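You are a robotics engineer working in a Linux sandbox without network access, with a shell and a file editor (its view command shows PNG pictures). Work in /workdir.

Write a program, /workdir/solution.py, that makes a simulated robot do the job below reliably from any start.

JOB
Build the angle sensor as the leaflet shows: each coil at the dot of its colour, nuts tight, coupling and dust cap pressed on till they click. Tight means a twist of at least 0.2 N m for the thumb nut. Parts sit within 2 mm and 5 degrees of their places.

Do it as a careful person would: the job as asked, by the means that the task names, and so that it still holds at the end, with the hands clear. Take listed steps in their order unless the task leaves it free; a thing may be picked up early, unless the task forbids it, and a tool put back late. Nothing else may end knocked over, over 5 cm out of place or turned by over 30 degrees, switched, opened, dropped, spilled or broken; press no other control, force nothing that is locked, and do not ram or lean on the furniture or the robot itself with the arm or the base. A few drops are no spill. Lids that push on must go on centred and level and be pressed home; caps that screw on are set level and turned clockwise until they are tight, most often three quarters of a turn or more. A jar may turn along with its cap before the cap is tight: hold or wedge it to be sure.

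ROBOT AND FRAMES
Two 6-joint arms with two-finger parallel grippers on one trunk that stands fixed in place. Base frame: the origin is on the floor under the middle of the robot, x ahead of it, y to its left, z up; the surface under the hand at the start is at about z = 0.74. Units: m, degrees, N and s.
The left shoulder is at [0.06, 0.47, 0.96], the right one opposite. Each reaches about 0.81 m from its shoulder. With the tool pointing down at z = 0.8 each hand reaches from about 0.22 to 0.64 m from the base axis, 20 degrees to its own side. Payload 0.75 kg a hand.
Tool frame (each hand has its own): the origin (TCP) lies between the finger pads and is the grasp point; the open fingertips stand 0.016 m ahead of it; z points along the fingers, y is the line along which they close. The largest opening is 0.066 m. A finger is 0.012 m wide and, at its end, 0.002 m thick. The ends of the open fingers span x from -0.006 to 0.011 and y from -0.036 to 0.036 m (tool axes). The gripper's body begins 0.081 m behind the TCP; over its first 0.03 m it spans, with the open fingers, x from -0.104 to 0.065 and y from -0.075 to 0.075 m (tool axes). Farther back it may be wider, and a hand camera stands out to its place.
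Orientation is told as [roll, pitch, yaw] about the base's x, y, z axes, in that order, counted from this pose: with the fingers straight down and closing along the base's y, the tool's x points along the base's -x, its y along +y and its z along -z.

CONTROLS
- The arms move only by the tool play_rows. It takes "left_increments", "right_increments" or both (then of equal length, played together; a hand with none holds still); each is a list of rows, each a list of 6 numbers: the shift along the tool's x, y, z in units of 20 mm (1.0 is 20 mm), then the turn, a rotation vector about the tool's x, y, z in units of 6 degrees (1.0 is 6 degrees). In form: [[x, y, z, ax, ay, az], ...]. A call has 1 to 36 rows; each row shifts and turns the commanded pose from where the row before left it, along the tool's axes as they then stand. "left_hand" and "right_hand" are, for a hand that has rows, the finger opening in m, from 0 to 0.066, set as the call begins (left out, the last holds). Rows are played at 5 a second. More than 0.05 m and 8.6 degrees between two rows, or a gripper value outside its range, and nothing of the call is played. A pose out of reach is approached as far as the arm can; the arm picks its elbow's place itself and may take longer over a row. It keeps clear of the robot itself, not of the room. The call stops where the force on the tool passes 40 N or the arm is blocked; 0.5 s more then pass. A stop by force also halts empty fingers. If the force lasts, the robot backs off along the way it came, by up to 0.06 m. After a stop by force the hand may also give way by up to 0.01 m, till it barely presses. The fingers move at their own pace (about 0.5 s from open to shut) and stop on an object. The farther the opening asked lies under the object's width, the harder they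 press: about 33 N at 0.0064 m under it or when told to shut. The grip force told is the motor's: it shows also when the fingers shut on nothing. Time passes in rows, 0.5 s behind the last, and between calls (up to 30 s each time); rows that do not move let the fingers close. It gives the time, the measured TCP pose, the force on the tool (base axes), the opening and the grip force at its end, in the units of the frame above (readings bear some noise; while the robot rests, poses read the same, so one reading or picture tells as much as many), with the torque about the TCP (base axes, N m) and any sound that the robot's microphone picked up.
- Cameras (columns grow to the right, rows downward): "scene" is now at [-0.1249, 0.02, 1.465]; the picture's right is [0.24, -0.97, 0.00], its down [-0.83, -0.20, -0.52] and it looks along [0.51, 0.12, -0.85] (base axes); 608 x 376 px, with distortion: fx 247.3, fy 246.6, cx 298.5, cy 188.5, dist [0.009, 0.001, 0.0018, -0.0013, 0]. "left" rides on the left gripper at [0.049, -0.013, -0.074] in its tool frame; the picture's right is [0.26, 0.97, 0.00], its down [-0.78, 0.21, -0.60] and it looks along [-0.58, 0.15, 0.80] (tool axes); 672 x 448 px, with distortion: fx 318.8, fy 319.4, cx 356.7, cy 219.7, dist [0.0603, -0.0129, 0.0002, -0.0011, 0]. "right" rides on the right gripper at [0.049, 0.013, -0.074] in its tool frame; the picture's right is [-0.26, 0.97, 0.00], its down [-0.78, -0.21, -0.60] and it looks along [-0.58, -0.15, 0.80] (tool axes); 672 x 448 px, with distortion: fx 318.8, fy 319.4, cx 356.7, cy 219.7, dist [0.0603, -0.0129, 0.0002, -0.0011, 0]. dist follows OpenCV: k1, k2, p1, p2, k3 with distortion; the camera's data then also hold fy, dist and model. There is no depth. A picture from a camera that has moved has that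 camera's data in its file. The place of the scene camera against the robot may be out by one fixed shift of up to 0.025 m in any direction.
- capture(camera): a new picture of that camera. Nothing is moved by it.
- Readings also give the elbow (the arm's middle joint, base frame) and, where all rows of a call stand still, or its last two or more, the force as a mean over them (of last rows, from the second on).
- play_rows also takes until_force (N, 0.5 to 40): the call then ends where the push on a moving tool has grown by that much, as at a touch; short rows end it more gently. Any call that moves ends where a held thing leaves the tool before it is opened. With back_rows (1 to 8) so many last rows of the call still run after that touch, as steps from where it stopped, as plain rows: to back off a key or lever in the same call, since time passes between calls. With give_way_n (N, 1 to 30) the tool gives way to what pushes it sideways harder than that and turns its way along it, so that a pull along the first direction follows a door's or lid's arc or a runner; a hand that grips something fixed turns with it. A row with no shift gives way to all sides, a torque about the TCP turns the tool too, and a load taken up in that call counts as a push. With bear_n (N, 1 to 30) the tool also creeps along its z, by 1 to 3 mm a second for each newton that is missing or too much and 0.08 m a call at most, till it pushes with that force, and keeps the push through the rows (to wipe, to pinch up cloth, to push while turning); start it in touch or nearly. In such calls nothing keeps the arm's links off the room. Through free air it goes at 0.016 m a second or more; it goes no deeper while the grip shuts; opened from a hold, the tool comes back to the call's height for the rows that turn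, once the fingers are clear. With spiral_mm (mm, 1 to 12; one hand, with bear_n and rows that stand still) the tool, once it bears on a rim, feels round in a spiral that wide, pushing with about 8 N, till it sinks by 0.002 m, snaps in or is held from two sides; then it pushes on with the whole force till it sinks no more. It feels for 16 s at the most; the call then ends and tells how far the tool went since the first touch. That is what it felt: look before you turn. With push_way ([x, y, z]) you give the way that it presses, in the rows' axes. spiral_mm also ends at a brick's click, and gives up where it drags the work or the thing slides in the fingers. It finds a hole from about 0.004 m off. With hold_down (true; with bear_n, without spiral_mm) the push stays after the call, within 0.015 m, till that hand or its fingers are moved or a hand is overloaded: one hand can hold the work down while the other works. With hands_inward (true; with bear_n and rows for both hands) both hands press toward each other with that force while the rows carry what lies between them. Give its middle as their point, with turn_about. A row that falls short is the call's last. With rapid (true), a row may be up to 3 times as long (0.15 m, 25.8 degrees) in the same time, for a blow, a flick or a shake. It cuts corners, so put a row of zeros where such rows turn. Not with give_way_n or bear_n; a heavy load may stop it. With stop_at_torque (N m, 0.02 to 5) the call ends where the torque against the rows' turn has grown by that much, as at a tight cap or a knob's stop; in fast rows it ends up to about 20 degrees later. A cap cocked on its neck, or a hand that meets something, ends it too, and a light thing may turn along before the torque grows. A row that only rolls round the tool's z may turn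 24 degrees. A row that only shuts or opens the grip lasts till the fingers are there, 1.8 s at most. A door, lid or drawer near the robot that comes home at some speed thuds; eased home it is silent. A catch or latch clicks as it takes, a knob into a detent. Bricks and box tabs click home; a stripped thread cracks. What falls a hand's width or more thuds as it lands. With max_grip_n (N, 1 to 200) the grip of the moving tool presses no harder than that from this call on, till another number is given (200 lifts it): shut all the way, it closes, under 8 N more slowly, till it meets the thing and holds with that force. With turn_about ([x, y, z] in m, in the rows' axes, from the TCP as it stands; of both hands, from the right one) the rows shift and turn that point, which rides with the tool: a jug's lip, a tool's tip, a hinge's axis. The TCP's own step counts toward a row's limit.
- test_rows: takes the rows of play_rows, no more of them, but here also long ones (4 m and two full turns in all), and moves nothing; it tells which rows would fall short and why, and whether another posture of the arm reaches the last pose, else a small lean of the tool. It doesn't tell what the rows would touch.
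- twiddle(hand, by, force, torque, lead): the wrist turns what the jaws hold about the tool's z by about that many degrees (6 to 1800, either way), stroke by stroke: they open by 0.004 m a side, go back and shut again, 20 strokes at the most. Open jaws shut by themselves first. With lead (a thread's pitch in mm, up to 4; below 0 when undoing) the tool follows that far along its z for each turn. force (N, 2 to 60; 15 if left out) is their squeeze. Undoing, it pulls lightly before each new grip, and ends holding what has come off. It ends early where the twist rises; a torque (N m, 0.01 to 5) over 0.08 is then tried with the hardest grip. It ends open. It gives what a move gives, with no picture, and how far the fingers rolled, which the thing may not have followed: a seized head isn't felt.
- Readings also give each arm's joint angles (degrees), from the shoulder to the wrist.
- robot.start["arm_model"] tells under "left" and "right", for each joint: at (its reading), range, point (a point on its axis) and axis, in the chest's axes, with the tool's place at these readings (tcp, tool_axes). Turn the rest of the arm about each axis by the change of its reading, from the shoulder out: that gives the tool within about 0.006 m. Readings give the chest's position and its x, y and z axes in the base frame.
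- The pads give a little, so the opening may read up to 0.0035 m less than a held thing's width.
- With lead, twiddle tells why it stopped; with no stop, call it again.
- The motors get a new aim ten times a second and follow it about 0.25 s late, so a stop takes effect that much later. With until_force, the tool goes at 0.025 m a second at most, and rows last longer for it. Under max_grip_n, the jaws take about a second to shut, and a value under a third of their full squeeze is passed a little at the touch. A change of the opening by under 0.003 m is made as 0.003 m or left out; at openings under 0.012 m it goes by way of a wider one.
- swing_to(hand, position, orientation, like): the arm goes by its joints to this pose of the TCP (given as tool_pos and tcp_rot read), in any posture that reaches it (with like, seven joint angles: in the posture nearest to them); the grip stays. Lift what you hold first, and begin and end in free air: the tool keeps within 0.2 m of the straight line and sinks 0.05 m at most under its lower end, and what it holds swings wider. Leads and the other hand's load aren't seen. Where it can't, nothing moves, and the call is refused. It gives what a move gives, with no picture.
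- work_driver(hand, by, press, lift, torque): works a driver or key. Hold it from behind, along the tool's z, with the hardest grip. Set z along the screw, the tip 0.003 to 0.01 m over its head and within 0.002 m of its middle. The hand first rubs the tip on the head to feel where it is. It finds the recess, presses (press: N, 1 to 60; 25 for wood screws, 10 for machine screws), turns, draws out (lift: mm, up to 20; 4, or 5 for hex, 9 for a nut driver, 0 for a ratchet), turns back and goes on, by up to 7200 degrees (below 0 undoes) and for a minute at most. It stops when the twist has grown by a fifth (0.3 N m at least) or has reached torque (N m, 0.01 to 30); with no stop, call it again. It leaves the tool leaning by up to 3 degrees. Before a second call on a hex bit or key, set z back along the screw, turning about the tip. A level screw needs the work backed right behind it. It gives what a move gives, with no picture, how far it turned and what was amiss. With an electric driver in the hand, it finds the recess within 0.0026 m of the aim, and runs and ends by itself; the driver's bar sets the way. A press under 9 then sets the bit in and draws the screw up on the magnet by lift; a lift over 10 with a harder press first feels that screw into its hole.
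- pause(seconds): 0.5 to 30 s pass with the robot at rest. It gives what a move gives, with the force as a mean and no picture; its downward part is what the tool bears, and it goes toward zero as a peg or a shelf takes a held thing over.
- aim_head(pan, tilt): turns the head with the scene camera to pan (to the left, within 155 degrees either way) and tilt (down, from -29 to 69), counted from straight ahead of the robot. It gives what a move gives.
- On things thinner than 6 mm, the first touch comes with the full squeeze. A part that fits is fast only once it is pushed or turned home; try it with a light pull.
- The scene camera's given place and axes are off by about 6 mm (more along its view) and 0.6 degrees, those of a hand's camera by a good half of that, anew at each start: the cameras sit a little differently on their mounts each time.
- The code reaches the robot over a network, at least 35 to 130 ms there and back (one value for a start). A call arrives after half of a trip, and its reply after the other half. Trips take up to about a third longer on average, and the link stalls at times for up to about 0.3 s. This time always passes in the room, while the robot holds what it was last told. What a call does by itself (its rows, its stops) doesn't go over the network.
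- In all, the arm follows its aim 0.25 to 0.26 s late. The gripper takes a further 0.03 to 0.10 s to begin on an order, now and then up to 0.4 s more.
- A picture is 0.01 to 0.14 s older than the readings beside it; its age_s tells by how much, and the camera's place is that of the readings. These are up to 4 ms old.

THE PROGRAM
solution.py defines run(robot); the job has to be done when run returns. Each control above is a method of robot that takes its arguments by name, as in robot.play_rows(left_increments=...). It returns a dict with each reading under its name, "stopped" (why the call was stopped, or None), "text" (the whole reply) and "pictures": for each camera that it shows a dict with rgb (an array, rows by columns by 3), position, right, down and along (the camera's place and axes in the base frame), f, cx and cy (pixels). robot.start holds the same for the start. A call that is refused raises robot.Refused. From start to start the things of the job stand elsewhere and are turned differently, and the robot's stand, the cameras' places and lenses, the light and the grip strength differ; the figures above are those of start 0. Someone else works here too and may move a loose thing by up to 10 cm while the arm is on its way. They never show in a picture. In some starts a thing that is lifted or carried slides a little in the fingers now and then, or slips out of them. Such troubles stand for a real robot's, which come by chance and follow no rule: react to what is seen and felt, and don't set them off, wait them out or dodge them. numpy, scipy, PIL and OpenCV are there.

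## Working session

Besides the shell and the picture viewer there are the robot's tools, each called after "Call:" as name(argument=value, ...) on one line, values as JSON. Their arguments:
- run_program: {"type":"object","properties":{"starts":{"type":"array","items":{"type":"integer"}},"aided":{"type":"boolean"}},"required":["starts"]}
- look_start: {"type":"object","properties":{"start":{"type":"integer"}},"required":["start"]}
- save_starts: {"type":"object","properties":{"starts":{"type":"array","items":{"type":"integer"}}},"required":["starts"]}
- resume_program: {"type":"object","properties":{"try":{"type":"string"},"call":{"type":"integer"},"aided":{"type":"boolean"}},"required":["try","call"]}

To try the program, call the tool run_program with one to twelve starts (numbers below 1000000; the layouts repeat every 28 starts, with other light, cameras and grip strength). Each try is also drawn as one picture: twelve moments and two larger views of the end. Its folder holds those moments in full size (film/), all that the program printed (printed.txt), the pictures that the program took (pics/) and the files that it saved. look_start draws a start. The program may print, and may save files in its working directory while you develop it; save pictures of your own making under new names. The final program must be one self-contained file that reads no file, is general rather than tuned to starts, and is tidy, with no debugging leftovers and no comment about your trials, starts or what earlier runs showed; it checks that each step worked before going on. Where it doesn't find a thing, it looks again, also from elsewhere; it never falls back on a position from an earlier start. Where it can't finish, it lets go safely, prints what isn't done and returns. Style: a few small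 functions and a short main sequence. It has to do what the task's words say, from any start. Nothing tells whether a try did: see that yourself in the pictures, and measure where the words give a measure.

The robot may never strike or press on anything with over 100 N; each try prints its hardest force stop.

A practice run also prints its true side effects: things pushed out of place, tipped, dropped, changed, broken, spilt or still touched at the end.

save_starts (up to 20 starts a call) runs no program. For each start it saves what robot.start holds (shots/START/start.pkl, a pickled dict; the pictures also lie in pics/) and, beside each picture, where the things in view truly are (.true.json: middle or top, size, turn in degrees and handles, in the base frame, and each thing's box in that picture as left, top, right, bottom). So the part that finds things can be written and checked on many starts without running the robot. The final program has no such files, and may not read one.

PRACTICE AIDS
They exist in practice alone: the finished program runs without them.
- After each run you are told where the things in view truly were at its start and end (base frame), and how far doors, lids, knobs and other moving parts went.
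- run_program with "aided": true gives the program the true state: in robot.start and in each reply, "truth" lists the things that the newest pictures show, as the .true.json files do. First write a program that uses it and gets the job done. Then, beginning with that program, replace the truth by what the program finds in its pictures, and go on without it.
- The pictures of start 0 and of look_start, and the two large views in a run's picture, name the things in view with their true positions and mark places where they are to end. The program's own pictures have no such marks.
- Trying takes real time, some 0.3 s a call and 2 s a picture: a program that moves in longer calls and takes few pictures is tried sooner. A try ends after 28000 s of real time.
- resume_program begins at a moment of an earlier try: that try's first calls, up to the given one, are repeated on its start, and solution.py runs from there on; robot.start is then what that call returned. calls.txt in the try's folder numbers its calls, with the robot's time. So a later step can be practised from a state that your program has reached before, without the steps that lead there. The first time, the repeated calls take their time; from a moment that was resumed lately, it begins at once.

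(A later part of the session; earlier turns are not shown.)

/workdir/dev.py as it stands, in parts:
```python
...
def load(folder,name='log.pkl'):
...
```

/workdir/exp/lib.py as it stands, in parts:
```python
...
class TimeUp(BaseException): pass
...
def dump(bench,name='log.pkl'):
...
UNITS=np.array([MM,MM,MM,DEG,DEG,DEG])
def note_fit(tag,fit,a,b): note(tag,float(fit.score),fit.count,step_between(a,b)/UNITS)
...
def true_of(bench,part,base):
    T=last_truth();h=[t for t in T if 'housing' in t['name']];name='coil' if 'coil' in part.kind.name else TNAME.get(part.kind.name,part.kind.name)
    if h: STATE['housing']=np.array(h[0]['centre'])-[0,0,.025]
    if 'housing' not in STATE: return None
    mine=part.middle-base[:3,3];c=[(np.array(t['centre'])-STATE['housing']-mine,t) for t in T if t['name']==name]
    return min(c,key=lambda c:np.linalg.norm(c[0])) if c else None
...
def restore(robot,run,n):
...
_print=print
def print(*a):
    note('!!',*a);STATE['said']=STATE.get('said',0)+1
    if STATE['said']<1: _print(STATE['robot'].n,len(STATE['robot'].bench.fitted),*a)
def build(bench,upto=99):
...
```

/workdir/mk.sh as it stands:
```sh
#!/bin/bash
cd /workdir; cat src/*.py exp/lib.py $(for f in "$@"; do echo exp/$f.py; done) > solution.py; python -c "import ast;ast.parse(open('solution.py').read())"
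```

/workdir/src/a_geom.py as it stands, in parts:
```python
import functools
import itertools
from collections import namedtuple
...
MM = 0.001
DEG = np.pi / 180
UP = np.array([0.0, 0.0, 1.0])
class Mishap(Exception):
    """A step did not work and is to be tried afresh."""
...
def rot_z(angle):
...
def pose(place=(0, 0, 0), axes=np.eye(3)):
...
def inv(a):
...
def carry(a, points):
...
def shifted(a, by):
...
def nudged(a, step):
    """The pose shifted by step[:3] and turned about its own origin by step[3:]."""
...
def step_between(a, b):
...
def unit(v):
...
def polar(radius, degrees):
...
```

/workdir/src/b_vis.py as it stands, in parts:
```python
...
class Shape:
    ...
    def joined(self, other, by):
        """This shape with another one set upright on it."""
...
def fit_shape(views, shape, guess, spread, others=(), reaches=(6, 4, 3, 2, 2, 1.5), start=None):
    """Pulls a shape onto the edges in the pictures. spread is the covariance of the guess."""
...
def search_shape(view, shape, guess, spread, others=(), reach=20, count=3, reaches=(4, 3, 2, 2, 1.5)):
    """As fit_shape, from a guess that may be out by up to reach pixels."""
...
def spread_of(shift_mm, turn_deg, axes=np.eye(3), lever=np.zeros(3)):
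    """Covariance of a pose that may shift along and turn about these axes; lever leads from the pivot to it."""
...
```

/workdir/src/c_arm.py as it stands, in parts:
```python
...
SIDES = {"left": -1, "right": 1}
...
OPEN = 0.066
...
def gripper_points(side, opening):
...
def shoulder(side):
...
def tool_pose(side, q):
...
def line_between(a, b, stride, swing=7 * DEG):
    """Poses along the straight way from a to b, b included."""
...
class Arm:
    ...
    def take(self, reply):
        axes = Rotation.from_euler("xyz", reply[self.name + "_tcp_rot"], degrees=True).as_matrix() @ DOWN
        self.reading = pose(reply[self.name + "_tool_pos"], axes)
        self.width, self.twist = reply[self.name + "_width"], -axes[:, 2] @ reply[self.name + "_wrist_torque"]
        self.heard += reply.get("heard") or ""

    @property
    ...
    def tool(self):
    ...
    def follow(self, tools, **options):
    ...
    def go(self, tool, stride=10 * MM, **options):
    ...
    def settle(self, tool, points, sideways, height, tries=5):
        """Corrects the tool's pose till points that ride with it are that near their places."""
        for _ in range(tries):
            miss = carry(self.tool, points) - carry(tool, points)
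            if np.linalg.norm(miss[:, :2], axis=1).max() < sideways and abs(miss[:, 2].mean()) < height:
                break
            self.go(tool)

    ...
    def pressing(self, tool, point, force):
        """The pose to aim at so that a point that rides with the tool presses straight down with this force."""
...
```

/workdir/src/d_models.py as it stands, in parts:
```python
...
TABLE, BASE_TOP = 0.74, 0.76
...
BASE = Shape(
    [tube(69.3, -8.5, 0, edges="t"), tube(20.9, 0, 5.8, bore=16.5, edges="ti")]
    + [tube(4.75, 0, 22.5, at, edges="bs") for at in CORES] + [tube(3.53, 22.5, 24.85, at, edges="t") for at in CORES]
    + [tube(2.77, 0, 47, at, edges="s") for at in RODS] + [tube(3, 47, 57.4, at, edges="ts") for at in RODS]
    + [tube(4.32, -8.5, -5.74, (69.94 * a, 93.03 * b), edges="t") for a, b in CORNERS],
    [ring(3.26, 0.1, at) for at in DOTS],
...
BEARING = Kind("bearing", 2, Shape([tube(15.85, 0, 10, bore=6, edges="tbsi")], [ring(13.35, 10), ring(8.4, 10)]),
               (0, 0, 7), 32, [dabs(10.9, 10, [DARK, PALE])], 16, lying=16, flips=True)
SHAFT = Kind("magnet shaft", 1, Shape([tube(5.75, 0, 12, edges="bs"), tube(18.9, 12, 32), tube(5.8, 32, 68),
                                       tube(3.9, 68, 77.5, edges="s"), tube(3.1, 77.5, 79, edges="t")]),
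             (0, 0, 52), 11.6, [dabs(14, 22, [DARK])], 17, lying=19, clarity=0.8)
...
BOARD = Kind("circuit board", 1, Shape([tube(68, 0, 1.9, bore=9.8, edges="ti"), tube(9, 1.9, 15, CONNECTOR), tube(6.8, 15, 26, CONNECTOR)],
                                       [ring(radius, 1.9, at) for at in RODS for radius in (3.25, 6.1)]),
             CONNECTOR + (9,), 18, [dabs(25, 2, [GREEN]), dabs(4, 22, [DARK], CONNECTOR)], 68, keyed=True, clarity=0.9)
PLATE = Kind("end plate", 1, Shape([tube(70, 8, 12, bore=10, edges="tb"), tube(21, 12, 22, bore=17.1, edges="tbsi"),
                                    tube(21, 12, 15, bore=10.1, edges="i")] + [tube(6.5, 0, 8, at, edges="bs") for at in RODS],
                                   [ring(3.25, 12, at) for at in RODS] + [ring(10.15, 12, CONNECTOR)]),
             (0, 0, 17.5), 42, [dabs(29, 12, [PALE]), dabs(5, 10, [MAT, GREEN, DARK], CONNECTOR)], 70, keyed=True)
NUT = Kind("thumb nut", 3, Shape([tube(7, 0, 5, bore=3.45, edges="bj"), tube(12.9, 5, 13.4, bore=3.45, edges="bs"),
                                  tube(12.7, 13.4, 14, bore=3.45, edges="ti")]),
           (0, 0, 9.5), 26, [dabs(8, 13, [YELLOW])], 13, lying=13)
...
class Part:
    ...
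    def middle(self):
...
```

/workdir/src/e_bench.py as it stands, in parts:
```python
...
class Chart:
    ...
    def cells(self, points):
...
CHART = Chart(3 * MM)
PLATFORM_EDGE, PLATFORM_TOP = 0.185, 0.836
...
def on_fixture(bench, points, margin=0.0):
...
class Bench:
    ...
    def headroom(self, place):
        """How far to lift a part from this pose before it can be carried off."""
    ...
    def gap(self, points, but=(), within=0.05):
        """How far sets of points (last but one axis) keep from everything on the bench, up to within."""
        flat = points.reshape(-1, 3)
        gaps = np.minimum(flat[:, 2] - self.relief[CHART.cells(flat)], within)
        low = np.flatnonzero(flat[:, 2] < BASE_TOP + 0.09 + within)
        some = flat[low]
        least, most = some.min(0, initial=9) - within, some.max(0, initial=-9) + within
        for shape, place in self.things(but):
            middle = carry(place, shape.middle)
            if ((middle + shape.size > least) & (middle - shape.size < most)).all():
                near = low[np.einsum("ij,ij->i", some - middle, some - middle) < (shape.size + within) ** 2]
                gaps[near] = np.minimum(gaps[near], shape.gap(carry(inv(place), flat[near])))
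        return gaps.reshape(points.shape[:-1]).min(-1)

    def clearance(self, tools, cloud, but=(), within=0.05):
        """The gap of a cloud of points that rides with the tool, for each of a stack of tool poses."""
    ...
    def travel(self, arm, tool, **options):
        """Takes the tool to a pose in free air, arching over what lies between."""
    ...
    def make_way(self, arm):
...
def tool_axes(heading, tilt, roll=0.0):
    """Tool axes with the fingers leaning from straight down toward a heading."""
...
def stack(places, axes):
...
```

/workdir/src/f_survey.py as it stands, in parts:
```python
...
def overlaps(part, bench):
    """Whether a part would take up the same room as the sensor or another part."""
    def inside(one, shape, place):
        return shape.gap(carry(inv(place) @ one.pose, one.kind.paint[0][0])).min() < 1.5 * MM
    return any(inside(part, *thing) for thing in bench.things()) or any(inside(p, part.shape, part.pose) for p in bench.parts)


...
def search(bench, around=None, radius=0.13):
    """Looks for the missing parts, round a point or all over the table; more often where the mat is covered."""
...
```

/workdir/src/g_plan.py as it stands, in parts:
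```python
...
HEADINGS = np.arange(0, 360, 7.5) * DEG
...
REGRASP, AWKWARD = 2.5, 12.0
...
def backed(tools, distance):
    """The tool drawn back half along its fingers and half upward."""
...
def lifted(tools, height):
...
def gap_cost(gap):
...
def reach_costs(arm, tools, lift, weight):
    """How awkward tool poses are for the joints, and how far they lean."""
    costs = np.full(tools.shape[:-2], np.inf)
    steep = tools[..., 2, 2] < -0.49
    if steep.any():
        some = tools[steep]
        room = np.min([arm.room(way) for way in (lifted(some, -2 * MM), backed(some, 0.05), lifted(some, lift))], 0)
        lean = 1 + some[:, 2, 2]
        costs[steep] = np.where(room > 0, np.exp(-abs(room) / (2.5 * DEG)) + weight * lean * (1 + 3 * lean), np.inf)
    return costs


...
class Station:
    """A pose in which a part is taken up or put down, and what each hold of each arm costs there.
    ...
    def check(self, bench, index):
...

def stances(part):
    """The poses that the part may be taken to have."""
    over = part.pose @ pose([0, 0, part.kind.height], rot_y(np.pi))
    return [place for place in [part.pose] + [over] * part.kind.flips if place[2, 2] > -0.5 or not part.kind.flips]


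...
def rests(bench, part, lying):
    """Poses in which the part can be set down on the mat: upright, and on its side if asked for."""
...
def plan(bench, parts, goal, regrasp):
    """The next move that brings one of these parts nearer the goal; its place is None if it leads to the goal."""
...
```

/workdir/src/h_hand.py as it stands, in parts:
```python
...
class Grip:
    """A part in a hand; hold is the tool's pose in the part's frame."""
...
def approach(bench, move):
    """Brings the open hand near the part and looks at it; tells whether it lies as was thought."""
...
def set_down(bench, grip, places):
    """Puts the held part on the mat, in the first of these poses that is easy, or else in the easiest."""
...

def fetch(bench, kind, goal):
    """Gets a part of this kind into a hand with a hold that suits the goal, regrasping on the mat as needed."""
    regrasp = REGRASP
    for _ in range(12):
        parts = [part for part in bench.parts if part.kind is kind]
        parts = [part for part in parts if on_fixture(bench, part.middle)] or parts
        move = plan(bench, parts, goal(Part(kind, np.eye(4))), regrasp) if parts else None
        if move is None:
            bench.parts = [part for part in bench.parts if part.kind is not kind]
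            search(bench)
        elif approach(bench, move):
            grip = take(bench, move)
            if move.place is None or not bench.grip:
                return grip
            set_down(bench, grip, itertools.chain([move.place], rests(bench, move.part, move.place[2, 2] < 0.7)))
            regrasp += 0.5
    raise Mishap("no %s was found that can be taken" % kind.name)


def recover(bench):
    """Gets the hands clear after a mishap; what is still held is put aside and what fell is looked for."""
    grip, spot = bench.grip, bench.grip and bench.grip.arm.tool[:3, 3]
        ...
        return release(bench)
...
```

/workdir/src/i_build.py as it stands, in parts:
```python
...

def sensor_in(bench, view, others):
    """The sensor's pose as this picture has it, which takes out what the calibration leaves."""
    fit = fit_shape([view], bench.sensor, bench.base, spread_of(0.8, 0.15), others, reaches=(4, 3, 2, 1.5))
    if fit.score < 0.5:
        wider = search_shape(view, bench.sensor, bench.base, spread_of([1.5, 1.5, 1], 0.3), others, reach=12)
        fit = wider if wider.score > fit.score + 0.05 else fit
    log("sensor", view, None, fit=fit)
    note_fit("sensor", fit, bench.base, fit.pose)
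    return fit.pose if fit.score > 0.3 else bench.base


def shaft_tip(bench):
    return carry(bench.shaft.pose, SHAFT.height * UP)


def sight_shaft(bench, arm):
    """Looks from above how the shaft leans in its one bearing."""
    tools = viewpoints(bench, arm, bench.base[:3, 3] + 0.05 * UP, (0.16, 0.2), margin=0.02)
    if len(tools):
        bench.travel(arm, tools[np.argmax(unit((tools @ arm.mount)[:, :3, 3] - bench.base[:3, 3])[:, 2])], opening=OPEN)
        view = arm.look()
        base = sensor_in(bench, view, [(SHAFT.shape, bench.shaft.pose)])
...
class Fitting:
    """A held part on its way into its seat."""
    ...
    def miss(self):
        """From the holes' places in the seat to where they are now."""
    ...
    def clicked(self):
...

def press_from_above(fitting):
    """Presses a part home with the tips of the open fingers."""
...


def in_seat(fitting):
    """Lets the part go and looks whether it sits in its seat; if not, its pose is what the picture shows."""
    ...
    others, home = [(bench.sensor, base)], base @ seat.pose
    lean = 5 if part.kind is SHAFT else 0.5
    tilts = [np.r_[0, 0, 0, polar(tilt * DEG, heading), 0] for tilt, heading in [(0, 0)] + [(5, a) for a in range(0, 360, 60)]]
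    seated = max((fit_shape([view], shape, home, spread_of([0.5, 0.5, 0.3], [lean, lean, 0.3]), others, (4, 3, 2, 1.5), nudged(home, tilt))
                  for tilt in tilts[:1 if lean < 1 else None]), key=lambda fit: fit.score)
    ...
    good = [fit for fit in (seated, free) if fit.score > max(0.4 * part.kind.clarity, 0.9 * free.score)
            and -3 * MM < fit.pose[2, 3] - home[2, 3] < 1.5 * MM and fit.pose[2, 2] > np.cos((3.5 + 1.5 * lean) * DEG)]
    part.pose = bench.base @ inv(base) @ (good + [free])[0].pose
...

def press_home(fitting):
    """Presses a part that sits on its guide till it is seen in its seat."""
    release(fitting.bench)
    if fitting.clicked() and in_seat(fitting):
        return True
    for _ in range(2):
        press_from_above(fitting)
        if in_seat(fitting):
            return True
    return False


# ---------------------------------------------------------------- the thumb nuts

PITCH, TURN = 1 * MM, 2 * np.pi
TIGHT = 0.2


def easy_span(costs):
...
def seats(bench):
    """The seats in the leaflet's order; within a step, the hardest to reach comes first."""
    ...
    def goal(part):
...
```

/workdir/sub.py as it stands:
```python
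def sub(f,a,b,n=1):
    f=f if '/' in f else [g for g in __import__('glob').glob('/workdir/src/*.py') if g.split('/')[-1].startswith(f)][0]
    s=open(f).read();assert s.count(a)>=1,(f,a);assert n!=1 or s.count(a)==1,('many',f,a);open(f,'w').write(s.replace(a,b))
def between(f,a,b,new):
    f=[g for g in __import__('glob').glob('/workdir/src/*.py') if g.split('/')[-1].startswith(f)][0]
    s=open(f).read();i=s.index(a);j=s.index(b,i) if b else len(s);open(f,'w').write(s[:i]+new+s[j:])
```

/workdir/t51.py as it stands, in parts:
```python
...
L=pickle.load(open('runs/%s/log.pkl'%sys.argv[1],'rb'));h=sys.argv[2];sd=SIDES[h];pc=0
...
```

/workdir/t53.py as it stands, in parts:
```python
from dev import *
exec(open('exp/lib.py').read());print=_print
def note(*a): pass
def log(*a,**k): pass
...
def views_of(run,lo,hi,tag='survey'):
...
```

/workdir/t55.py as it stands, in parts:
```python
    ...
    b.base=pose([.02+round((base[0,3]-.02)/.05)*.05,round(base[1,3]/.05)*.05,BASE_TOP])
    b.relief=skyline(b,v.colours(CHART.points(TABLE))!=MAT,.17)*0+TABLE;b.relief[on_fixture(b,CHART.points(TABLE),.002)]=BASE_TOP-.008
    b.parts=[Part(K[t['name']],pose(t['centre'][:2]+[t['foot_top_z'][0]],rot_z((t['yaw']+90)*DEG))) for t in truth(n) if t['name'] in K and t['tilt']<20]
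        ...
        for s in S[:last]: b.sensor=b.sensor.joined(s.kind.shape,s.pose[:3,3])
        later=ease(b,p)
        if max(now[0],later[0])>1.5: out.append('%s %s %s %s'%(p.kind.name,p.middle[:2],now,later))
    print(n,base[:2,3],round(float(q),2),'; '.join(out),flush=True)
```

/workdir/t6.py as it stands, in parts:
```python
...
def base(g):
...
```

View /workdir/v/a.png

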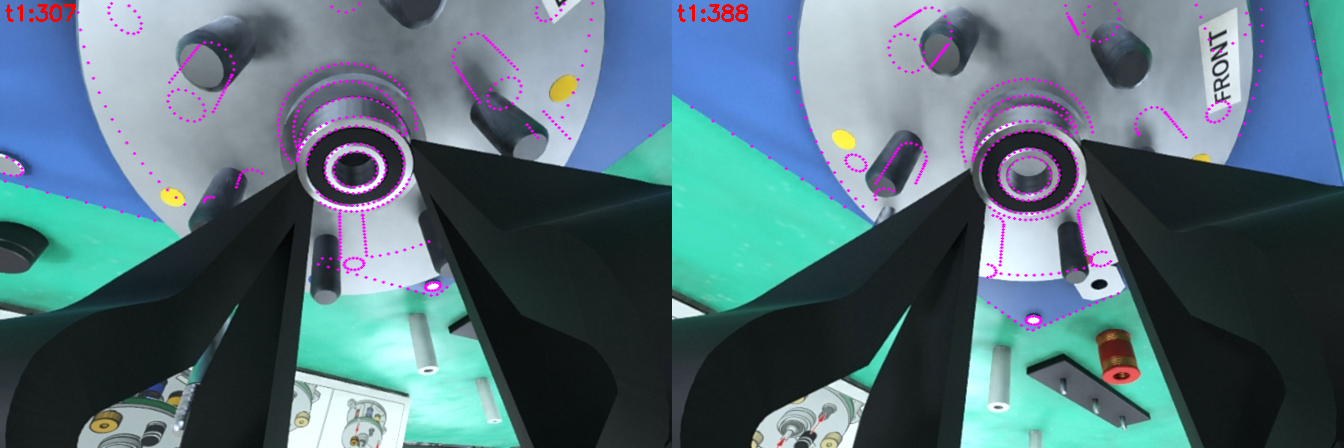

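```bash
cd /workdir && cat > ed.py <<'E'
from sub import *
sub('c','''        self.heard += reply.get("heard") or ""
''','''        self.load = reply[self.name + "_ft_force"][2]
        self.heard += reply.get("heard") or ""
''')
sub('c','are that near their places.','are that near their places, or it rests on something.')
sub('c','''abs(miss[:, 2].mean()) < height:
''','''abs(miss[:, 2].mean()) < height or self.load > 15:
''')
sub('e','''        gaps = np.minimum(flat[:, 2] - self.relief[CHART.cells(flat)], within)
''','''        platform = np.hypot(*np.maximum(flat[:, ::2] - [PLATFORM_EDGE, PLATFORM_TOP], 0).T) - 4 * MM
        gaps = np.minimum(np.minimum(flat[:, 2] - self.relief[CHART.cells(flat)], platform), within)
''')
sub('f','''        return shape.gap(carry(inv(place) @ one.pose, one.kind.paint[0][0])).min() < 1.5 * MM
''','''        within = shape.gap(carry(inv(place) @ one.pose, one.kind.paint[0][0])) < 1.5 * MM
        return within.mean() > (0.6 if shape is BOARD.shape else 0)
''')
sub('f','the same room as the sensor or another part.','the same room as the sensor or another part; the board may overhang one.')
sub('g','''        lean = 1 + some[:, 2, 2]
        costs[steep] = np.where(room > 0, np.exp(-abs(room) / (2.5 * DEG)) + weight * lean * (1 + 3 * lean), np.inf)
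''','''        lean, strain = 1 + some[:, 2, 2], 1.5 * np.exp(-abs(room) / (2.5 * DEG)) + 5 * (room < 0)
        costs[steep] = np.where(room > -DEG, strain + weight * lean * (1 + 3 * lean), np.inf)
''')
sub('g','''def stances(part):''','''def shut_in(bench, part):
    """Whether the part lies where the finished sensor would leave the hands little room to take it."""
    if part.middle[0] < bench.base[0, 3]:
        return False
    later = copy.copy(bench)
    later.sensor = bench.sensor.joined(PLATE.shape, 40 * MM * UP).joined(SHAFT.shape, MM * UP)
    station = Station(later, part, part.pose)
    for index in range(len(bench.arms)):
        station.check(later, index)
    return station.summary.min() > 4


def stances(part):''')
sub('a','import functools\n','import copy\nimport functools\n')
open('src/g_plan.py','a').write('''

def pressing_pose(bench, arm, part, point, opening):
    """The cost of the squarest way to set the fingertips on a point, the tool's pose and the spot that touches."""
    tilt, heading = (g.ravel() for g in np.meshgrid(np.arange(-50, 51, 5) * DEG, HEADINGS))
    axes, tips = tool_axes(heading, tilt), (np.outer(np.sign(tilt), [5, 0, 0]) + [4, 0, 15.6]) * MM
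    tools = stack(point - (axes @ tips[..., None])[..., 0], axes)
    costs = reach_costs(arm, tools, 0.03, 5) + 0.05 * np.linalg.norm(axes - arm.tool[:3, :3], axis=(1, 2))
    good = np.isfinite(costs)
    if good.any():
        near, wide = (gripper_points(arm.side, width) for width in (opening, OPEN))
        ways = [(tools[good], near), (lifted(tools[good], 0.01), near[::2]), (backed(tools[good], 0.05), wide[::3])]
        costs[good] += gap_cost(np.min([bench.clearance(way, cloud, [part], 0.01) for way, cloud in ways], 0) - MM)
    best = costs.argmin()
    return costs[best], tools[best], tips[best]
''')
between('h','def fetch(','def recover(','''def choose(bench, kind, goal, regrasp):
    """The next move for a part of this kind: one that is astray on the sensor comes first, then one it would shut in."""
    parts = [part for part in bench.parts if part.kind is kind]
    parts = [part for part in parts if on_fixture(bench, part.middle)] or parts
    for group in ([part for part in parts if len(parts) > 1 and shut_in(bench, part)], parts):
        move = group and plan(bench, group, goal(Part(kind, np.eye(4))), regrasp)
        if move:
            return move
    return None


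def fetch(bench, kind, goal):
    """Gets a part of this kind into a hand with a hold that suits the goal, regrasping on the mat as needed."""
    regrasp, searches = REGRASP, 0
    for _ in range(12):
        move = choose(bench, kind, goal, regrasp)
        if move is None:
            if searches == 2:
                break
            bench.parts = [part for part in bench.parts if part.kind is not kind]
            search(bench)
            searches += 1
        elif approach(bench, move):
            grip = take(bench, move)
            if move.place is None or not bench.grip:
                return grip
            set_down(bench, grip, itertools.chain([move.place], rests(bench, move.part, move.place[2, 2] < 0.7)))
            regrasp += 0.5
    raise Mishap("no %s was found that can be taken" % kind.name)


''')
between('i','def press_from_above(','def in_seat(','''def press_from_above(fitting, point, opening):
    """Presses on the part with the fingertips, harder and harder, till they have sunk to this point."""
    bench, seat = fitting.bench, fitting.seat
    ways = {arm: pressing_pose(bench, arm, fitting.grip.part, point, opening) for arm in bench.arms}
    arm = fitting.arm = min(ways, key=lambda a: ways[a][0] + (a is not fitting.arm))
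    (_, tool, tip), over, height = ways[arm], seat.gate + 4 * MM, seat.short
    bench.make_way(arm)
    bench.travel(arm, lifted(tool, over + 0.015), opening=opening)
    arm.go(lifted(tool, over))
    arm.settle(lifted(tool, over), [tip], 0.8 * MM, 2 * MM)
    arm.move(lifted(tool, height), 2 * MM)
    for force in (4, 8, 12, 16, 20, 24, 28, 32, 35):
        before, height = height, (carry(arm.tool, tip) - point)[2]
        note("press", force, (carry(arm.tool, tip) - point) / MM, arm.heard, arm.name[0], ways[arm][0], int(np.arccos(-tool[2, 2]) / DEG))
        if force > 20 and before - 0.3 * MM < height < 0.5 * MM or arm.move(arm.pressing(lifted(tool, height), tip, force), 3 * MM):
            break
    arm.goal = arm.joints
    arm.move(lifted(tool, over))
    arm.go(backed(tool, 0.05))


''')
sub('i','np.cos((3.5 + 1.5 * lean) * DEG)','np.cos(slant * DEG)')
sub('i','''    lean = 5 if part.kind is SHAFT else 0.5
''','''    lean = 5 if part.kind is SHAFT else 0.5
    slant = 11 if seat.finish is in_seat and not part.kind.keyed else 4.25
''')
between('i','def press_home(','# ---------------------------------------------------------------- the thumb','''def press_home(fitting):
    """Presses a part that sits on its guide till it is seen in its seat; if it is cocked, first on its high edge."""
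    bench, part, kind = fitting.bench, fitting.grip.part, fitting.seat.kind
    pressed = fitting.clicked()
    for _ in range(6):
        if in_seat(fitting) and pressed:
            return True
        top = carry(bench.base @ fitting.seat.pose, kind.height * UP)
        if pressed and np.linalg.norm(part.middle[:2] - top[:2]) > 5 * MM:
            break
        if part.pose[2, 2] < np.cos(4.25 * DEG) and pressed:
            press_from_above(fitting, top - 0.4 * kind.width * unit(part.pose[:3, 2] * [1, 1, 0]), 0.0)
        press_from_above(fitting, top, max(kind.width - 0.012, 0.012))
        pressed = True
    return False


''')
between('i','def sensor_in(','def shaft_tip(','''def sensor_in(bench, view, others):
    """The sensor's pose as this picture has it, which takes out what the calibration leaves.
    The bench follows where the sensor has plainly shifted on its fixture."""
    fit = fit_shape([view], bench.sensor, bench.base, spread_of(0.8, 0.15), others, reaches=(4, 3, 2, 1.5))
    if fit.score < 0.5:
        wider = search_shape(view, bench.sensor, bench.base, spread_of([1.5, 1.5, 1], 0.3), others, reach=12)
        fit = wider if wider.score > fit.score + 0.05 else fit
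    if fit.score < 0.36 and fit.count > 250:
        turned = [search_shape(view, bench.sensor, bench.base @ pose(axes=rot_z(yaw * DEG)), spread_of([4, 4, 0.7], [0.3, 0.3, 3]),
                               others, 22, 3, (8, 6, 4, 3, 2, 2, 1.5)) for yaw in range(-16, 17, 4)]
        fit = max([fit] + [other for other in turned if other.score > fit.score + 0.12], key=lambda f: f.score)
    log("sensor", view, None, fit=fit)
    note_fit("sensor", fit, bench.base, fit.pose)
    shift = step_between(bench.base, fit.pose) * [1, 1, 0, 0, 0, 1]
    if fit.score > 0.4 and fit.count > 250 and np.linalg.norm(shift * [1, 1, 0, 0, 0, 0.06]) > 1.7 * MM:
        note("!! BASE MOVED")
        bench.base = nudged(bench.base, 0.85 * shift)
    return fit.pose if fit.score > 0.3 else bench.base


''')
sub('exp/lib.py','''    if STATE['said']<1:''','''    if 'was found that' in str(a):
        STATE['lost']=STATE.get('lost',0)+1
        if STATE['lost']>1: raise TimeUp()
    if STATE['said']<1:''')
E
python ed.py && cat > t57.py <<'E'
from t53 import *
import dev
dev.note=lambda *a: print(*a);dev.log=lambda *a,**k:0;dev.note_fit=lambda t,f,a,b: print(t,round(float(f.score),2),f.count,step_between(a,b)/UNITS)
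run='050_start1';L=pickle.load(open(f'runs/{run}/log.pkl','rb'))
for n in(307,320,332,388):
    b=restore(R,run,93);v=views_of(run,n,n,'held')[0];d=[d for d in L['log'] if d['n']==n][0]
    t=time.time();sensor_in(b,v,[(BEARING.shape,d['fit'][0])]);print(time.time()-t)
E
python t57.py; cat runs/050_*/notes.txt | awk '$2=="sensor" && $3>0.4 && $4>250' | tr -d '[]' | awk '{split($5,a,",");d=sqrt(a[1]^2+a[2]^2+a[6]^2); if(d>1.15)print}'
```

```text
sensor 0.17 368 [ 0.35 -0.21 -0.38  0.05 -0.03  0.12]
0.9055135250091553
sensor 0.19 364 [-0.29 -0.21  0.37 -0.04 -0.04 -0.  ]
0.74552321434021
sensor 0.51 342 [ -1.25  -2.79   0.08  -0.21  -0.03 -13.21]
!! BASE MOVED
0.8514330387115479
sensor 0.54 379 [  3.06   3.45   0.21  -0.02   0.37 -12.74]
!! BASE MOVED
0.7391424179077148
197 sensor 0.65 801 -0.6,1.0,-0.5,0.2,-0.3,0.3
208 sensor 0.7 1132 -0.9,0.8,-0.5,0.2,-0.3,0.2
299 sensor 0.7 373 -0.8,-1.0,-0.3,0.0,-0.1,0.2
1451 sensor 0.67 536 0.8,0.9,0.3,0.3,-0.1,-0.1
435 sensor 0.73 514 -0.8,0.9,-0.3,0.1,-0.1,-0.0
528 sensor 0.46 743 -0.7,1.0,-0.2,0.1,-0.0,0.0
```

```bash
cd /workdir && cat > t58.py <<'E'
from t53 import *
run='050_start1';L=pickle.load(open(f'runs/{run}/log.pkl','rb'))
for n in(307,320,344):
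    b=restore(R,run,93);v=views_of(run,n,n,'held')[0];d=[d for d in L['log'] if d['n']==n][0];others=[(BEARING.shape,d['fit'][0])]
    for yaw in range(-24,-3,4):
        f=search_shape(v,b.sensor,b.base@pose(axes=rot_z(yaw*DEG)),spread_of([4,4,.7],[.3,.3,3]),others,22,3,(8,6,4,3,2,2,1.5));print(n,yaw,round(f.score,2),f.count,step_between(b.base,f.pose)/UNITS)
E
python t58.py; python t51.py 050_start1 right 150 300 | awk '{print}' | cut -c1-135 | sed -n '1,200p' | grep -E "hand|-[0-9][0-9]\] dt" | head -40
```

```text
307 -24 0.12 379 [  1.24   5.27   0.4    0.02  -0.02 -20.67]
307 -20 0.13 377 [  0.74   2.58   1.5    0.17  -0.15 -17.65]
307 -16 0.17 377 [  1.28   1.95   1.03  -0.01   0.01 -16.06]
307 -12 0.15 378 [  2.03  -1.5    0.24   0.06  -0.07 -11.26]
307 -8 0.15 383 [  2.11  -1.81   0.46  -0.01  -0.06 -10.79]
307 -4 0.14 359 [ 1.44  1.99  0.98  0.22 -0.41 -4.07]
320 -24 0.12 362 [ -1.54   3.61   0.47   0.07  -0.19 -21.12]
320 -20 0.23 364 [ -1.44  -0.09   1.37  -0.01   0.02 -16.36]
320 -16 0.29 363 [ -1.15  -0.47   2.45   0.09   0.16 -15.52]
320 -12 0.22 374 [ -0.74  -1.29  -0.08  -0.13  -0.12 -14.2 ]
320 -8 0.17 377 [  0.26  -3.57  -0.06  -0.1    0.01 -10.49]
320 -4 0.11 351 [ 2.77 -0.38  1.91 -0.33 -0.02 -3.84]
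344 -24 0.13 376 [  2.53   3.07   2.12   0.34  -0.06 -24.68]
344 -20 0.18 354 [ -1.01   1.56   1.37  -0.15   0.27 -18.48]
344 -16 0.51 372 [  0.29  -1.71   5.59  -0.25   0.09 -13.49]
344 -12 0.47 369 [  0.23  -1.74   5.48  -0.11  -0.13 -13.59]
344 -8 0.2 365 [  0.06  -2.73   0.2   -0.06  -0.02 -12.1 ]
344 -4 0.15 373 [ 5.81 -3.09  1.18  0.04 -0.2  -7.52]
151 1 tip [ 3.9  4.  62.4] err [ 1.6 -0.2  1.8] q-cmd [-0.2  2.7  0.  -0.3  0.4 -0.1] way [-1. -1.] w 65.8 F [ 6  6 -2] dt 1.2 {'hand':
153 1 tip [ 1.8 -0.7 55.5] err [ 2.   0.1 -0. ] q-cmd [ 0.1  2.7 -0.4 -0.   0.3 -0.6] way [-1.  1.] w 65.8 F [11 13 -2] dt 6.7 {'hand':
162 1 tip [1.7 1.2 7.1] err [-0.1 -0.1 -0. ] q-cmd [ 0.1  1.9  0.9  0.2 -0.5  0.1] way [-1.  1.] w 29.9 F [12 14  1] dt 1.1 {'hand': 0.
167 1 tip [1.5 1.4 7.1] err [ 0.1  0.1 -0.4] q-cmd [ 0.   1.4  0.8 -0.  -0.3  0.1] way [0. 0.] w 39.8 F [6 7 0] dt 1.0 {'hand': 0.04} 
186 1 tip [-1.4 -2.6 61.5] err [-2.  -0.8 -0.7] q-cmd [-0.1  2.2  0.2  0.4  0.4 -0.3] way [-1.  1.] w 65.5 F [ 5  7 -3] dt 1.0 {'hand':
188 4 tip [ 1.5  2.7 31.7] err [-1.5 -0.8  0. ] q-cmd [-0.2  0.4  1.2  0.3  0.4  0. ] way [ 1. -1.] w 20.5 F [-7 -8  2] dt 1.7 {'hand':
203 1 tip [-1.4 -4.1 62.2] err [-1.5 -0.3 -0.3] q-cmd [-0.   2.   0.6  0.  -0.1  0. ] way [-1.  1.] w 66.0 F [ 8 10 -2] dt 1.5 {'hand':
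232 1 tip [2.4 0.7 6.7] err [ 0.7 -0.8 -0.1] q-cmd [-0.3  0.4  0.4 -0.1  0.1 -0.2] way [1. 1.] w 30.7 F [ -9 -11   6] dt 1.0 {'hand': 0
237 1 tip [1.8 1.4 7.6] err [1.  0.8 0.1] q-cmd [-0.   1.7  0.2  0.  -0.  -0.1] way [-0.  0.] w 40.6 F [2 3 0] dt 1.1 {'hand': 0.04} 
240 3 tip [ 2.8  3.7 30.7] err [ 0. -0. -1.] q-cmd [ 0.2  0.6  1.  -0.   0.1  0. ] way [ 1. -1.] w 19.5 F [-7 -8  2] dt 1.2 {'hand': 0.
259 1 tip [-2.8 -1.1 62.6] err [-0.7 -0.9 -0.9] q-cmd [-0.1  2.1  0.4  0.   0.1 -0. ] way [-1.  1.] w 65.8 F [ 8 11 -2] dt 1.2 {'hand':
261 4 tip [ 2.4  4.  29.9] err [-0.3  0.3 -1.8] q-cmd [0.2 0.7 0.9 0.2 0.1 0.1] way [ 1. -1.] w 19.8 F [-7 -8  2] dt 1.7 {'hand': 0.02}
277 1 tip [ 1.8  0.4 76.8] err [-0.7 -0.5 -0.5] q-cmd [-0.   2.1  0.6  0.  -0.   0.1] way [-1.  1.] w 66.0 F [ 9 11 -1] dt 1.2 {'hand':
294 3 tip [ 2.9  0.4 25.5] err [2.  0.  0.3] q-cmd [0.  0.8 0.3 0.  0.2 0.2] way [ 1. -1.] w 40.0 F [0 0 1] dt 1.6 {'ip_n': 60, 'hand':
```

```bash
cd /workdir && cat > ed.py <<'E'
from sub import *
sub('h','''        elif approach(bench, move):
''','''        elif approach(bench, move):
            if kind is BEARING and np.linalg.norm(move.part.middle[:2] - bench.base[:2, 3]) < 3 * MM:
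                return Grip(move.arm, move.part, move.hold)
''')
sub('h','''regrasping on the mat as needed."""''','''regrasping on the mat as needed.
    A bearing that already sticks in its seat is not lifted, as the sensor would come along."""''')
E
python ed.py; cat > exp/e24.py <<'E'
def midway(robot,options):
    best=[]
    for run_,ck,n in options:
        L=pickle.load(open(f'/workdir/runs/{run_}/log.pkl','rb'));r=[c for c in L['calls'] if c['n']<=n and 'left_tool_pos' in c['reply']][-1]['reply']
        best.append((sum(np.linalg.norm(np.subtract(r[h+'_tool_pos'],robot.start.get(h+'_tool_pos',0))) for h in SIDES),run_,ck,n))
    _,run_,ck,n=min(best);bench=restore(robot,run_,ck);bench.robot.n=n;L=pickle.load(open(f'/workdir/runs/{run_}/log.pkl','rb'))
    for a in bench.arms:
        a.take(robot.start);c=[c for c in L['calls'] if c['n']<=n and a.name in c['arms']][-1]['arms'][a.name];a.command,a.way,a.goal=c['command'],c['way'],a.joints
    return bench
def run(robot):
    bench=midway(robot,[('050_start1',93,130),('050_start7',83,143)])
    arm=min(bench.arms,key=lambda a:np.linalg.norm(a.tool[:3,3]-bench.base[:3,3]))
    part=min([p for p in bench.parts if p.kind is BEARING],key=lambda p:np.linalg.norm(p.middle-shoulder(arm.side)));part.pose=bench.base.copy()
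    seat=seats(bench)[0];move=plan(bench,[part],Station(bench,part,lifted(bench.base,.0045)),99)
    f=Fitting(bench,Grip(move.arm,part,move.hold),seat);f.arm=arm;arm.heard='snap'
    try: _print(press_home(f))
    finally: dump(bench)
E
./mk.sh e24
```

```text
(no output)
```

Call:
resume_program(try="050_start1", call=130)

```text
start 1: the program ran to its end; ended at 301 s after 35 calls; force stops 0; side effects: none; picture: runs/051_start1/film.png
truly, at the start (base frame, m): coil middle [0.369, 0.243, 0.759], turned -94.0 degrees; coil middle [0.464, 0.355, 0.753], turned 166.0 degrees; coil middle [0.313, 0.199, 0.759], turned -102.0 degrees; coil middle [0.474, 0.163, 0.753], turned 158.0 degrees; coil middle [0.312, 0.278, 0.759], turned 95.0 degrees; coil middle [0.296, 0.423, 0.753], turned 149.0 degrees; ball bearing middle [0.224, 0.002, 0.745], turned 36.0 degrees; ball bearing middle [0.456, -0.387, 0.745], turned 57.0 degrees; magnet shaft middle [0.437, 0.312, 0.759], turned 94.0 degrees; spacer middle [0.397, 0.156, 0.759], turned 80.0 degrees; spacer middle [0.545, 0.126, 0.759], turned 67.0 degrees; spacer middle [0.629, 0.275, 0.759], turned 45.0 degrees; round circuit board middle [0.325, -0.333, 0.763], turned -150.0 degrees; end plate middle [0.517, -0.258, 0.751], turned -91.0 degrees; thumb nut middle [0.295, 0.107, 0.747], turned -100.0 degrees; thumb nut middle [0.292, 0.004, 0.747], turned -148.0 degrees
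truly, at the end (base frame, m): coil middle [0.369, 0.243, 0.759], turned -94.0 degrees; coil middle [0.464, 0.355, 0.753], turned 166.0 degrees; coil middle [0.313, 0.199, 0.759], turned -102.0 degrees; coil middle [0.474, 0.163, 0.753], turned 158.0 degrees; coil middle [0.312, 0.278, 0.759], turned 95.0 degrees; coil middle [0.296, 0.423, 0.753], turned 149.0 degrees; ball bearing middle [0.224, 0.002, 0.745], turned 36.0 degrees; ball bearing middle [0.42, 0.0, 0.765], turned -60.0 degrees; magnet shaft middle [0.437, 0.312, 0.759], turned 94.0 degrees; spacer middle [0.397, 0.156, 0.759], turned 80.0 degrees; spacer middle [0.545, 0.126, 0.759], turned 67.0 degrees; spacer middle [0.629, 0.275, 0.759], turned 45.0 degrees; round circuit board middle [0.325, -0.333, 0.763], turned -150.0 degrees; end plate middle [0.517, -0.258, 0.751], turned -91.0 degrees; thumb nut middle [0.295, 0.107, 0.747], turned -100.0 degrees; thumb nut middle [0.292, 0.004, 0.747], turned -148.0 degrees
True
```

Call:
resume_program(try="050_start7", call=143)

```text
start 7: the program ran to its end; ended at 294 s after 33 calls; force stops 0; side effects: none; picture: runs/052_start7/film.png
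truly, at the start (base frame, m): coil middle [0.466, 0.195, 0.759], turned -116.0 degrees; coil middle [0.477, 0.382, 0.753], turned 130.0 degrees; coil middle [0.353, 0.127, 0.756], turned 117.0 degrees; coil middle [0.421, 0.18, 0.759], turned -90.0 degrees; coil middle [0.415, 0.245, 0.759], turned -59.0 degrees; coil middle [0.577, 0.315, 0.753], turned 133.0 degrees; ball bearing middle [0.541, 0.115, 0.745], turned 173.0 degrees; ball bearing middle [0.648, -0.053, 0.745], turned 66.0 degrees; magnet shaft middle [0.319, 0.247, 0.779], turned -87.0 degrees; spacer middle [0.508, 0.305, 0.759], turned 34.0 degrees; spacer middle [0.579, 0.274, 0.759], turned -105.0 degrees; spacer middle [0.641, 0.043, 0.759], turned 84.0 degrees; round circuit board middle [0.455, -0.439, 0.759], turned 48.0 degrees; end plate middle [0.655, -0.306, 0.751], turned -89.0 degrees; thumb nut middle [0.397, 0.074, 0.747], turned 7.0 degrees; thumb nut middle [0.395, -0.015, 0.747], turned 80.0 degrees
truly, at the end (base frame, m): coil middle [0.466, 0.195, 0.759], turned -116.0 degrees; coil middle [0.477, 0.382, 0.753], turned 130.0 degrees; coil middle [0.353, 0.127, 0.756], turned 117.0 degrees; coil middle [0.421, 0.18, 0.759], turned -90.0 degrees; coil middle [0.415, 0.245, 0.759], turned -59.0 degrees; coil middle [0.577, 0.315, 0.753], turned 133.0 degrees; ball bearing middle [0.519, -0.05, 0.765], turned -147.0 degrees; ball bearing middle [0.648, -0.053, 0.745], turned 66.0 degrees; magnet shaft middle [0.319, 0.247, 0.779], turned -87.0 degrees; spacer middle [0.508, 0.305, 0.759], turned 34.0 degrees; spacer middle [0.579, 0.274, 0.759], turned -105.0 degrees; spacer middle [0.641, 0.043, 0.759], turned 84.0 degrees; round circuit board middle [0.455, -0.439, 0.759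], turned 48.0 degrees; end plate middle [0.655, -0.306, 0.751], turned -89.0 degrees; thumb nut middle [0.397, 0.074, 0.747], turned 7.0 degrees; thumb nut middle [0.395, -0.015, 0.747], turned 80.0 degrees
True
```

```bash
cd /workdir; cut -c1-130 runs/051_*/notes.txt runs/052_*/notes.txt
```

```text
130 route bearing 1 right 6.76 10.0 6.15 0.6117769
132 sensor 0.75 677 [-0.2,-0.3,-0.1,0.0,-0.1,-0.0]
132 SEATED? 0.38 170 [0.5,0.4,0.1,-0.1,0.0,-0.0] free 0.77 170 [-0.2,-0.5,0.9,-8.1,7.3,-0.1] true None None
140 press 4 [1.1,1.4,5.7] snap r 0.36 10
141 press 8 [1.2,1.5,5.0] snap r 0.36 10
142 press 12 [0.9,1.1,4.4] snap r 0.36 10
143 press 16 [0.9,1.2,4.4] snap r 0.36 10
144 press 20 [1.0,1.0,4.0] snap r 0.36 10
145 press 24 [1.0,1.0,4.0] snap r 0.36 10
146 press 28 [1.1,1.0,4.0] snap r 0.36 10
147 press 32 [1.2,1.0,3.9] snap r 0.36 10
148 press 35 [1.2,1.0,3.8] snap r 0.36 10
156 press 4 [-1.0,-2.0,1.4] snap r 0.39 10
157 press 8 [0.3,-0.6,-0.0] snap r 0.39 10
158 press 12 [0.5,-0.3,-0.5] snap r 0.39 10
159 press 16 [0.6,-0.3,-0.5] snap r 0.39 10
160 press 20 [0.6,-0.4,-0.7] snap r 0.39 10
161 press 24 [0.6,-0.3,-0.6] snap r 0.39 10
165 sensor 0.73 665 [-0.3,-0.3,0.0,0.0,0.0,0.0]
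165 SEATED? 0.73 165 [-0.2,-0.3,-0.2,-0.2,0.0,-0.0] free 0.76 168 [0.3,0.2,-1.8,0.2,-0.3,-0.0] true None None
143 route bearing 1 right 7.12 15.0 6.26 0.8574821
145 sensor 0.69 589 [-0.6,0.4,-0.1,0.2,-0.0,0.2]
145 SEATED? 0.27 165 [-0.1,-0.2,0.0,0.1,0.0,0.0] free 0.43 165 [-0.3,-0.2,0.6,2.7,6.6,-0.0] true None None
151 press 4 [1.4,0.3,5.2]  r 0.58 14
152 press 8 [1.1,-0.0,4.5]  r 0.58 14
153 press 12 [1.1,-0.1,4.2]  r 0.58 14
154 press 16 [1.2,-0.1,4.1]  r 0.58 14
155 press 20 [1.3,-0.1,4.1]  r 0.58 14
156 press 24 [1.3,-0.1,4.0]  r 0.58 14
157 press 28 [1.6,-0.1,3.8]  r 0.58 14
158 press 32 [1.8,-0.2,3.7]  r 0.58 14
159 press 35 [-0.2,-1.8,-1.3]  r 0.58 14
167 press 4 [-0.9,-0.8,2.9]  r 0.58 15
168 press 8 [-1.8,-1.7,-0.8]  r 0.58 15
169 press 12 [-1.6,-1.6,-1.3]  r 0.58 15
170 press 16 [-1.7,-1.8,-1.2]  r 0.58 15
171 press 20 [-1.5,-1.7,-1.3]  r 0.58 15
172 press 24 [-1.5,-1.7,-1.3]  r 0.58 15
176 sensor 0.73 652 [-0.7,0.4,0.3,-0.3,-0.1,-0.1]
176 SEATED? 0.73 164 [-0.4,-0.2,-0.3,-0.2,0.1,-0.0] free 0.77 166 [0.2,0.2,-1.8,0.6,0.1,-0.0] true None None
```

```bash
cd /workdir && cat > ed.py <<'E'
from sub import *
sub('i','''        if force > 20 and before - 0.3 * MM < height < 0.5 * MM or arm.move(arm.pressing(lifted(tool, height), tip, force), 3 * MM):
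            break
''','''        if force > 20 and before - 0.3 * MM < height < 0.5 * MM:
            break
        end = arm.pressing(lifted(tool, height), tip, force)
        stuck = 20 <= force <= 28 and height > max(before - 0.5 * MM, MM) and seat.kind is BEARING
        rubs = [shifted(end, np.r_[polar(1.5 * MM, a), 0]) for a in range(0, 451, 90) if stuck]
        if arm.follow(line_between(tool_pose(arm.side, arm.goal), end, 3 * MM) + rubs + [end] * stuck):
            break
''')
sub('i','''+ rubs + [end] * stuck)''','''+ rubs + [end] * bool(rubs))''')
sub('exp/lib.py','''    if 'housing' not in STATE: return None
''','''    STATE['housing']=np.array([.02+round((bench.base[0,3]-.02)/.05)*.05,round(bench.base[1,3]/.05)*.05,BASE_TOP])
''')
E
python ed.py; sed -e 's/if np.linalg.norm(p.middle-b.base.*continue/if p.middle[0]>.275: continue/' -e 's/b.relief\[on_fixture/b.relief[CHART.xy[...,0]<PLATFORM_EDGE]=PLATFORM_TOP;b.relief[on_fixture/' -e 's/later=ease(b,p)/later=now/' -e 's/>1.5: out/>.5: out/' t55.py > t59.py; python t59.py | awk 'NF>5'
```

```text
13 [ 0.52 -0.  ] 0.78 
```

```bash
cd /workdir && ./mk.sh full && cat > t60.py <<'E'
from t53 import *
import dev,re
dev.note=lambda *a: print(*a)
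for run,n in(('050_start4',86),('050_start7',83),('050_start15',88),('050_start9',439),('050_start5',452),('050_start1',93)):
    b=restore(R,run,n);seat=seats(b)[len(b.fitted)];t=time.time()
    def goal(part):
        place = lifted(b.base @ seat.pose, seat.short);return Station(b, part, place, b.headroom(place), 5, 60 * DEG * (seat.kind is NUT))
    m=choose(b,seat.kind,goal,REGRASP);print(run,m.part.middle,m.place is None,time.time()-t)
E
python t60.py
```

```text
route bearing 1 left 6.52490234375 40.0 3.450890621355104 3.0740118
route bearing 1 left 6.52490234375 40.0 3.450890621355104 3.0740118
050_start4 [0.65 0.11 0.74] True 3.5665833950042725
route bearing 1 right 7.560558319091797 45.0 2.949420010774387 4.6111383
route bearing 1 right 7.560558319091797 45.0 2.949420010774387 4.6111383
050_start7 [ 0.65 -0.05  0.75] True 2.2145419120788574
route bearing 1 left 5.69492244720459 29.999999999999996 3.73244525781625 1.9624772
route bearing 2 right 3.313464641571045 5.0 0.22322312091063695 0.1794566
050_start15 [ 0.37 -0.23  0.74] False 3.9681906700134277
route circuit board 1 right 0.5606081485748291 0.0 0.0609904448790144 0.49961776
050_start9 [ 0.24 -0.22  0.76] True 1.8978729248046875
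route bearing 1 right 1.7881412506103516 20.0 0.3881607815310822 1.3999803
050_start5 [ 0.49 -0.13  0.75] True 1.553431749343872
route bearing 1 right 0.8688476085662842 5.0 0.18678577608921954 0.68206185
050_start1 [ 0.46 -0.39  0.74] True 3.8000314235687256
```

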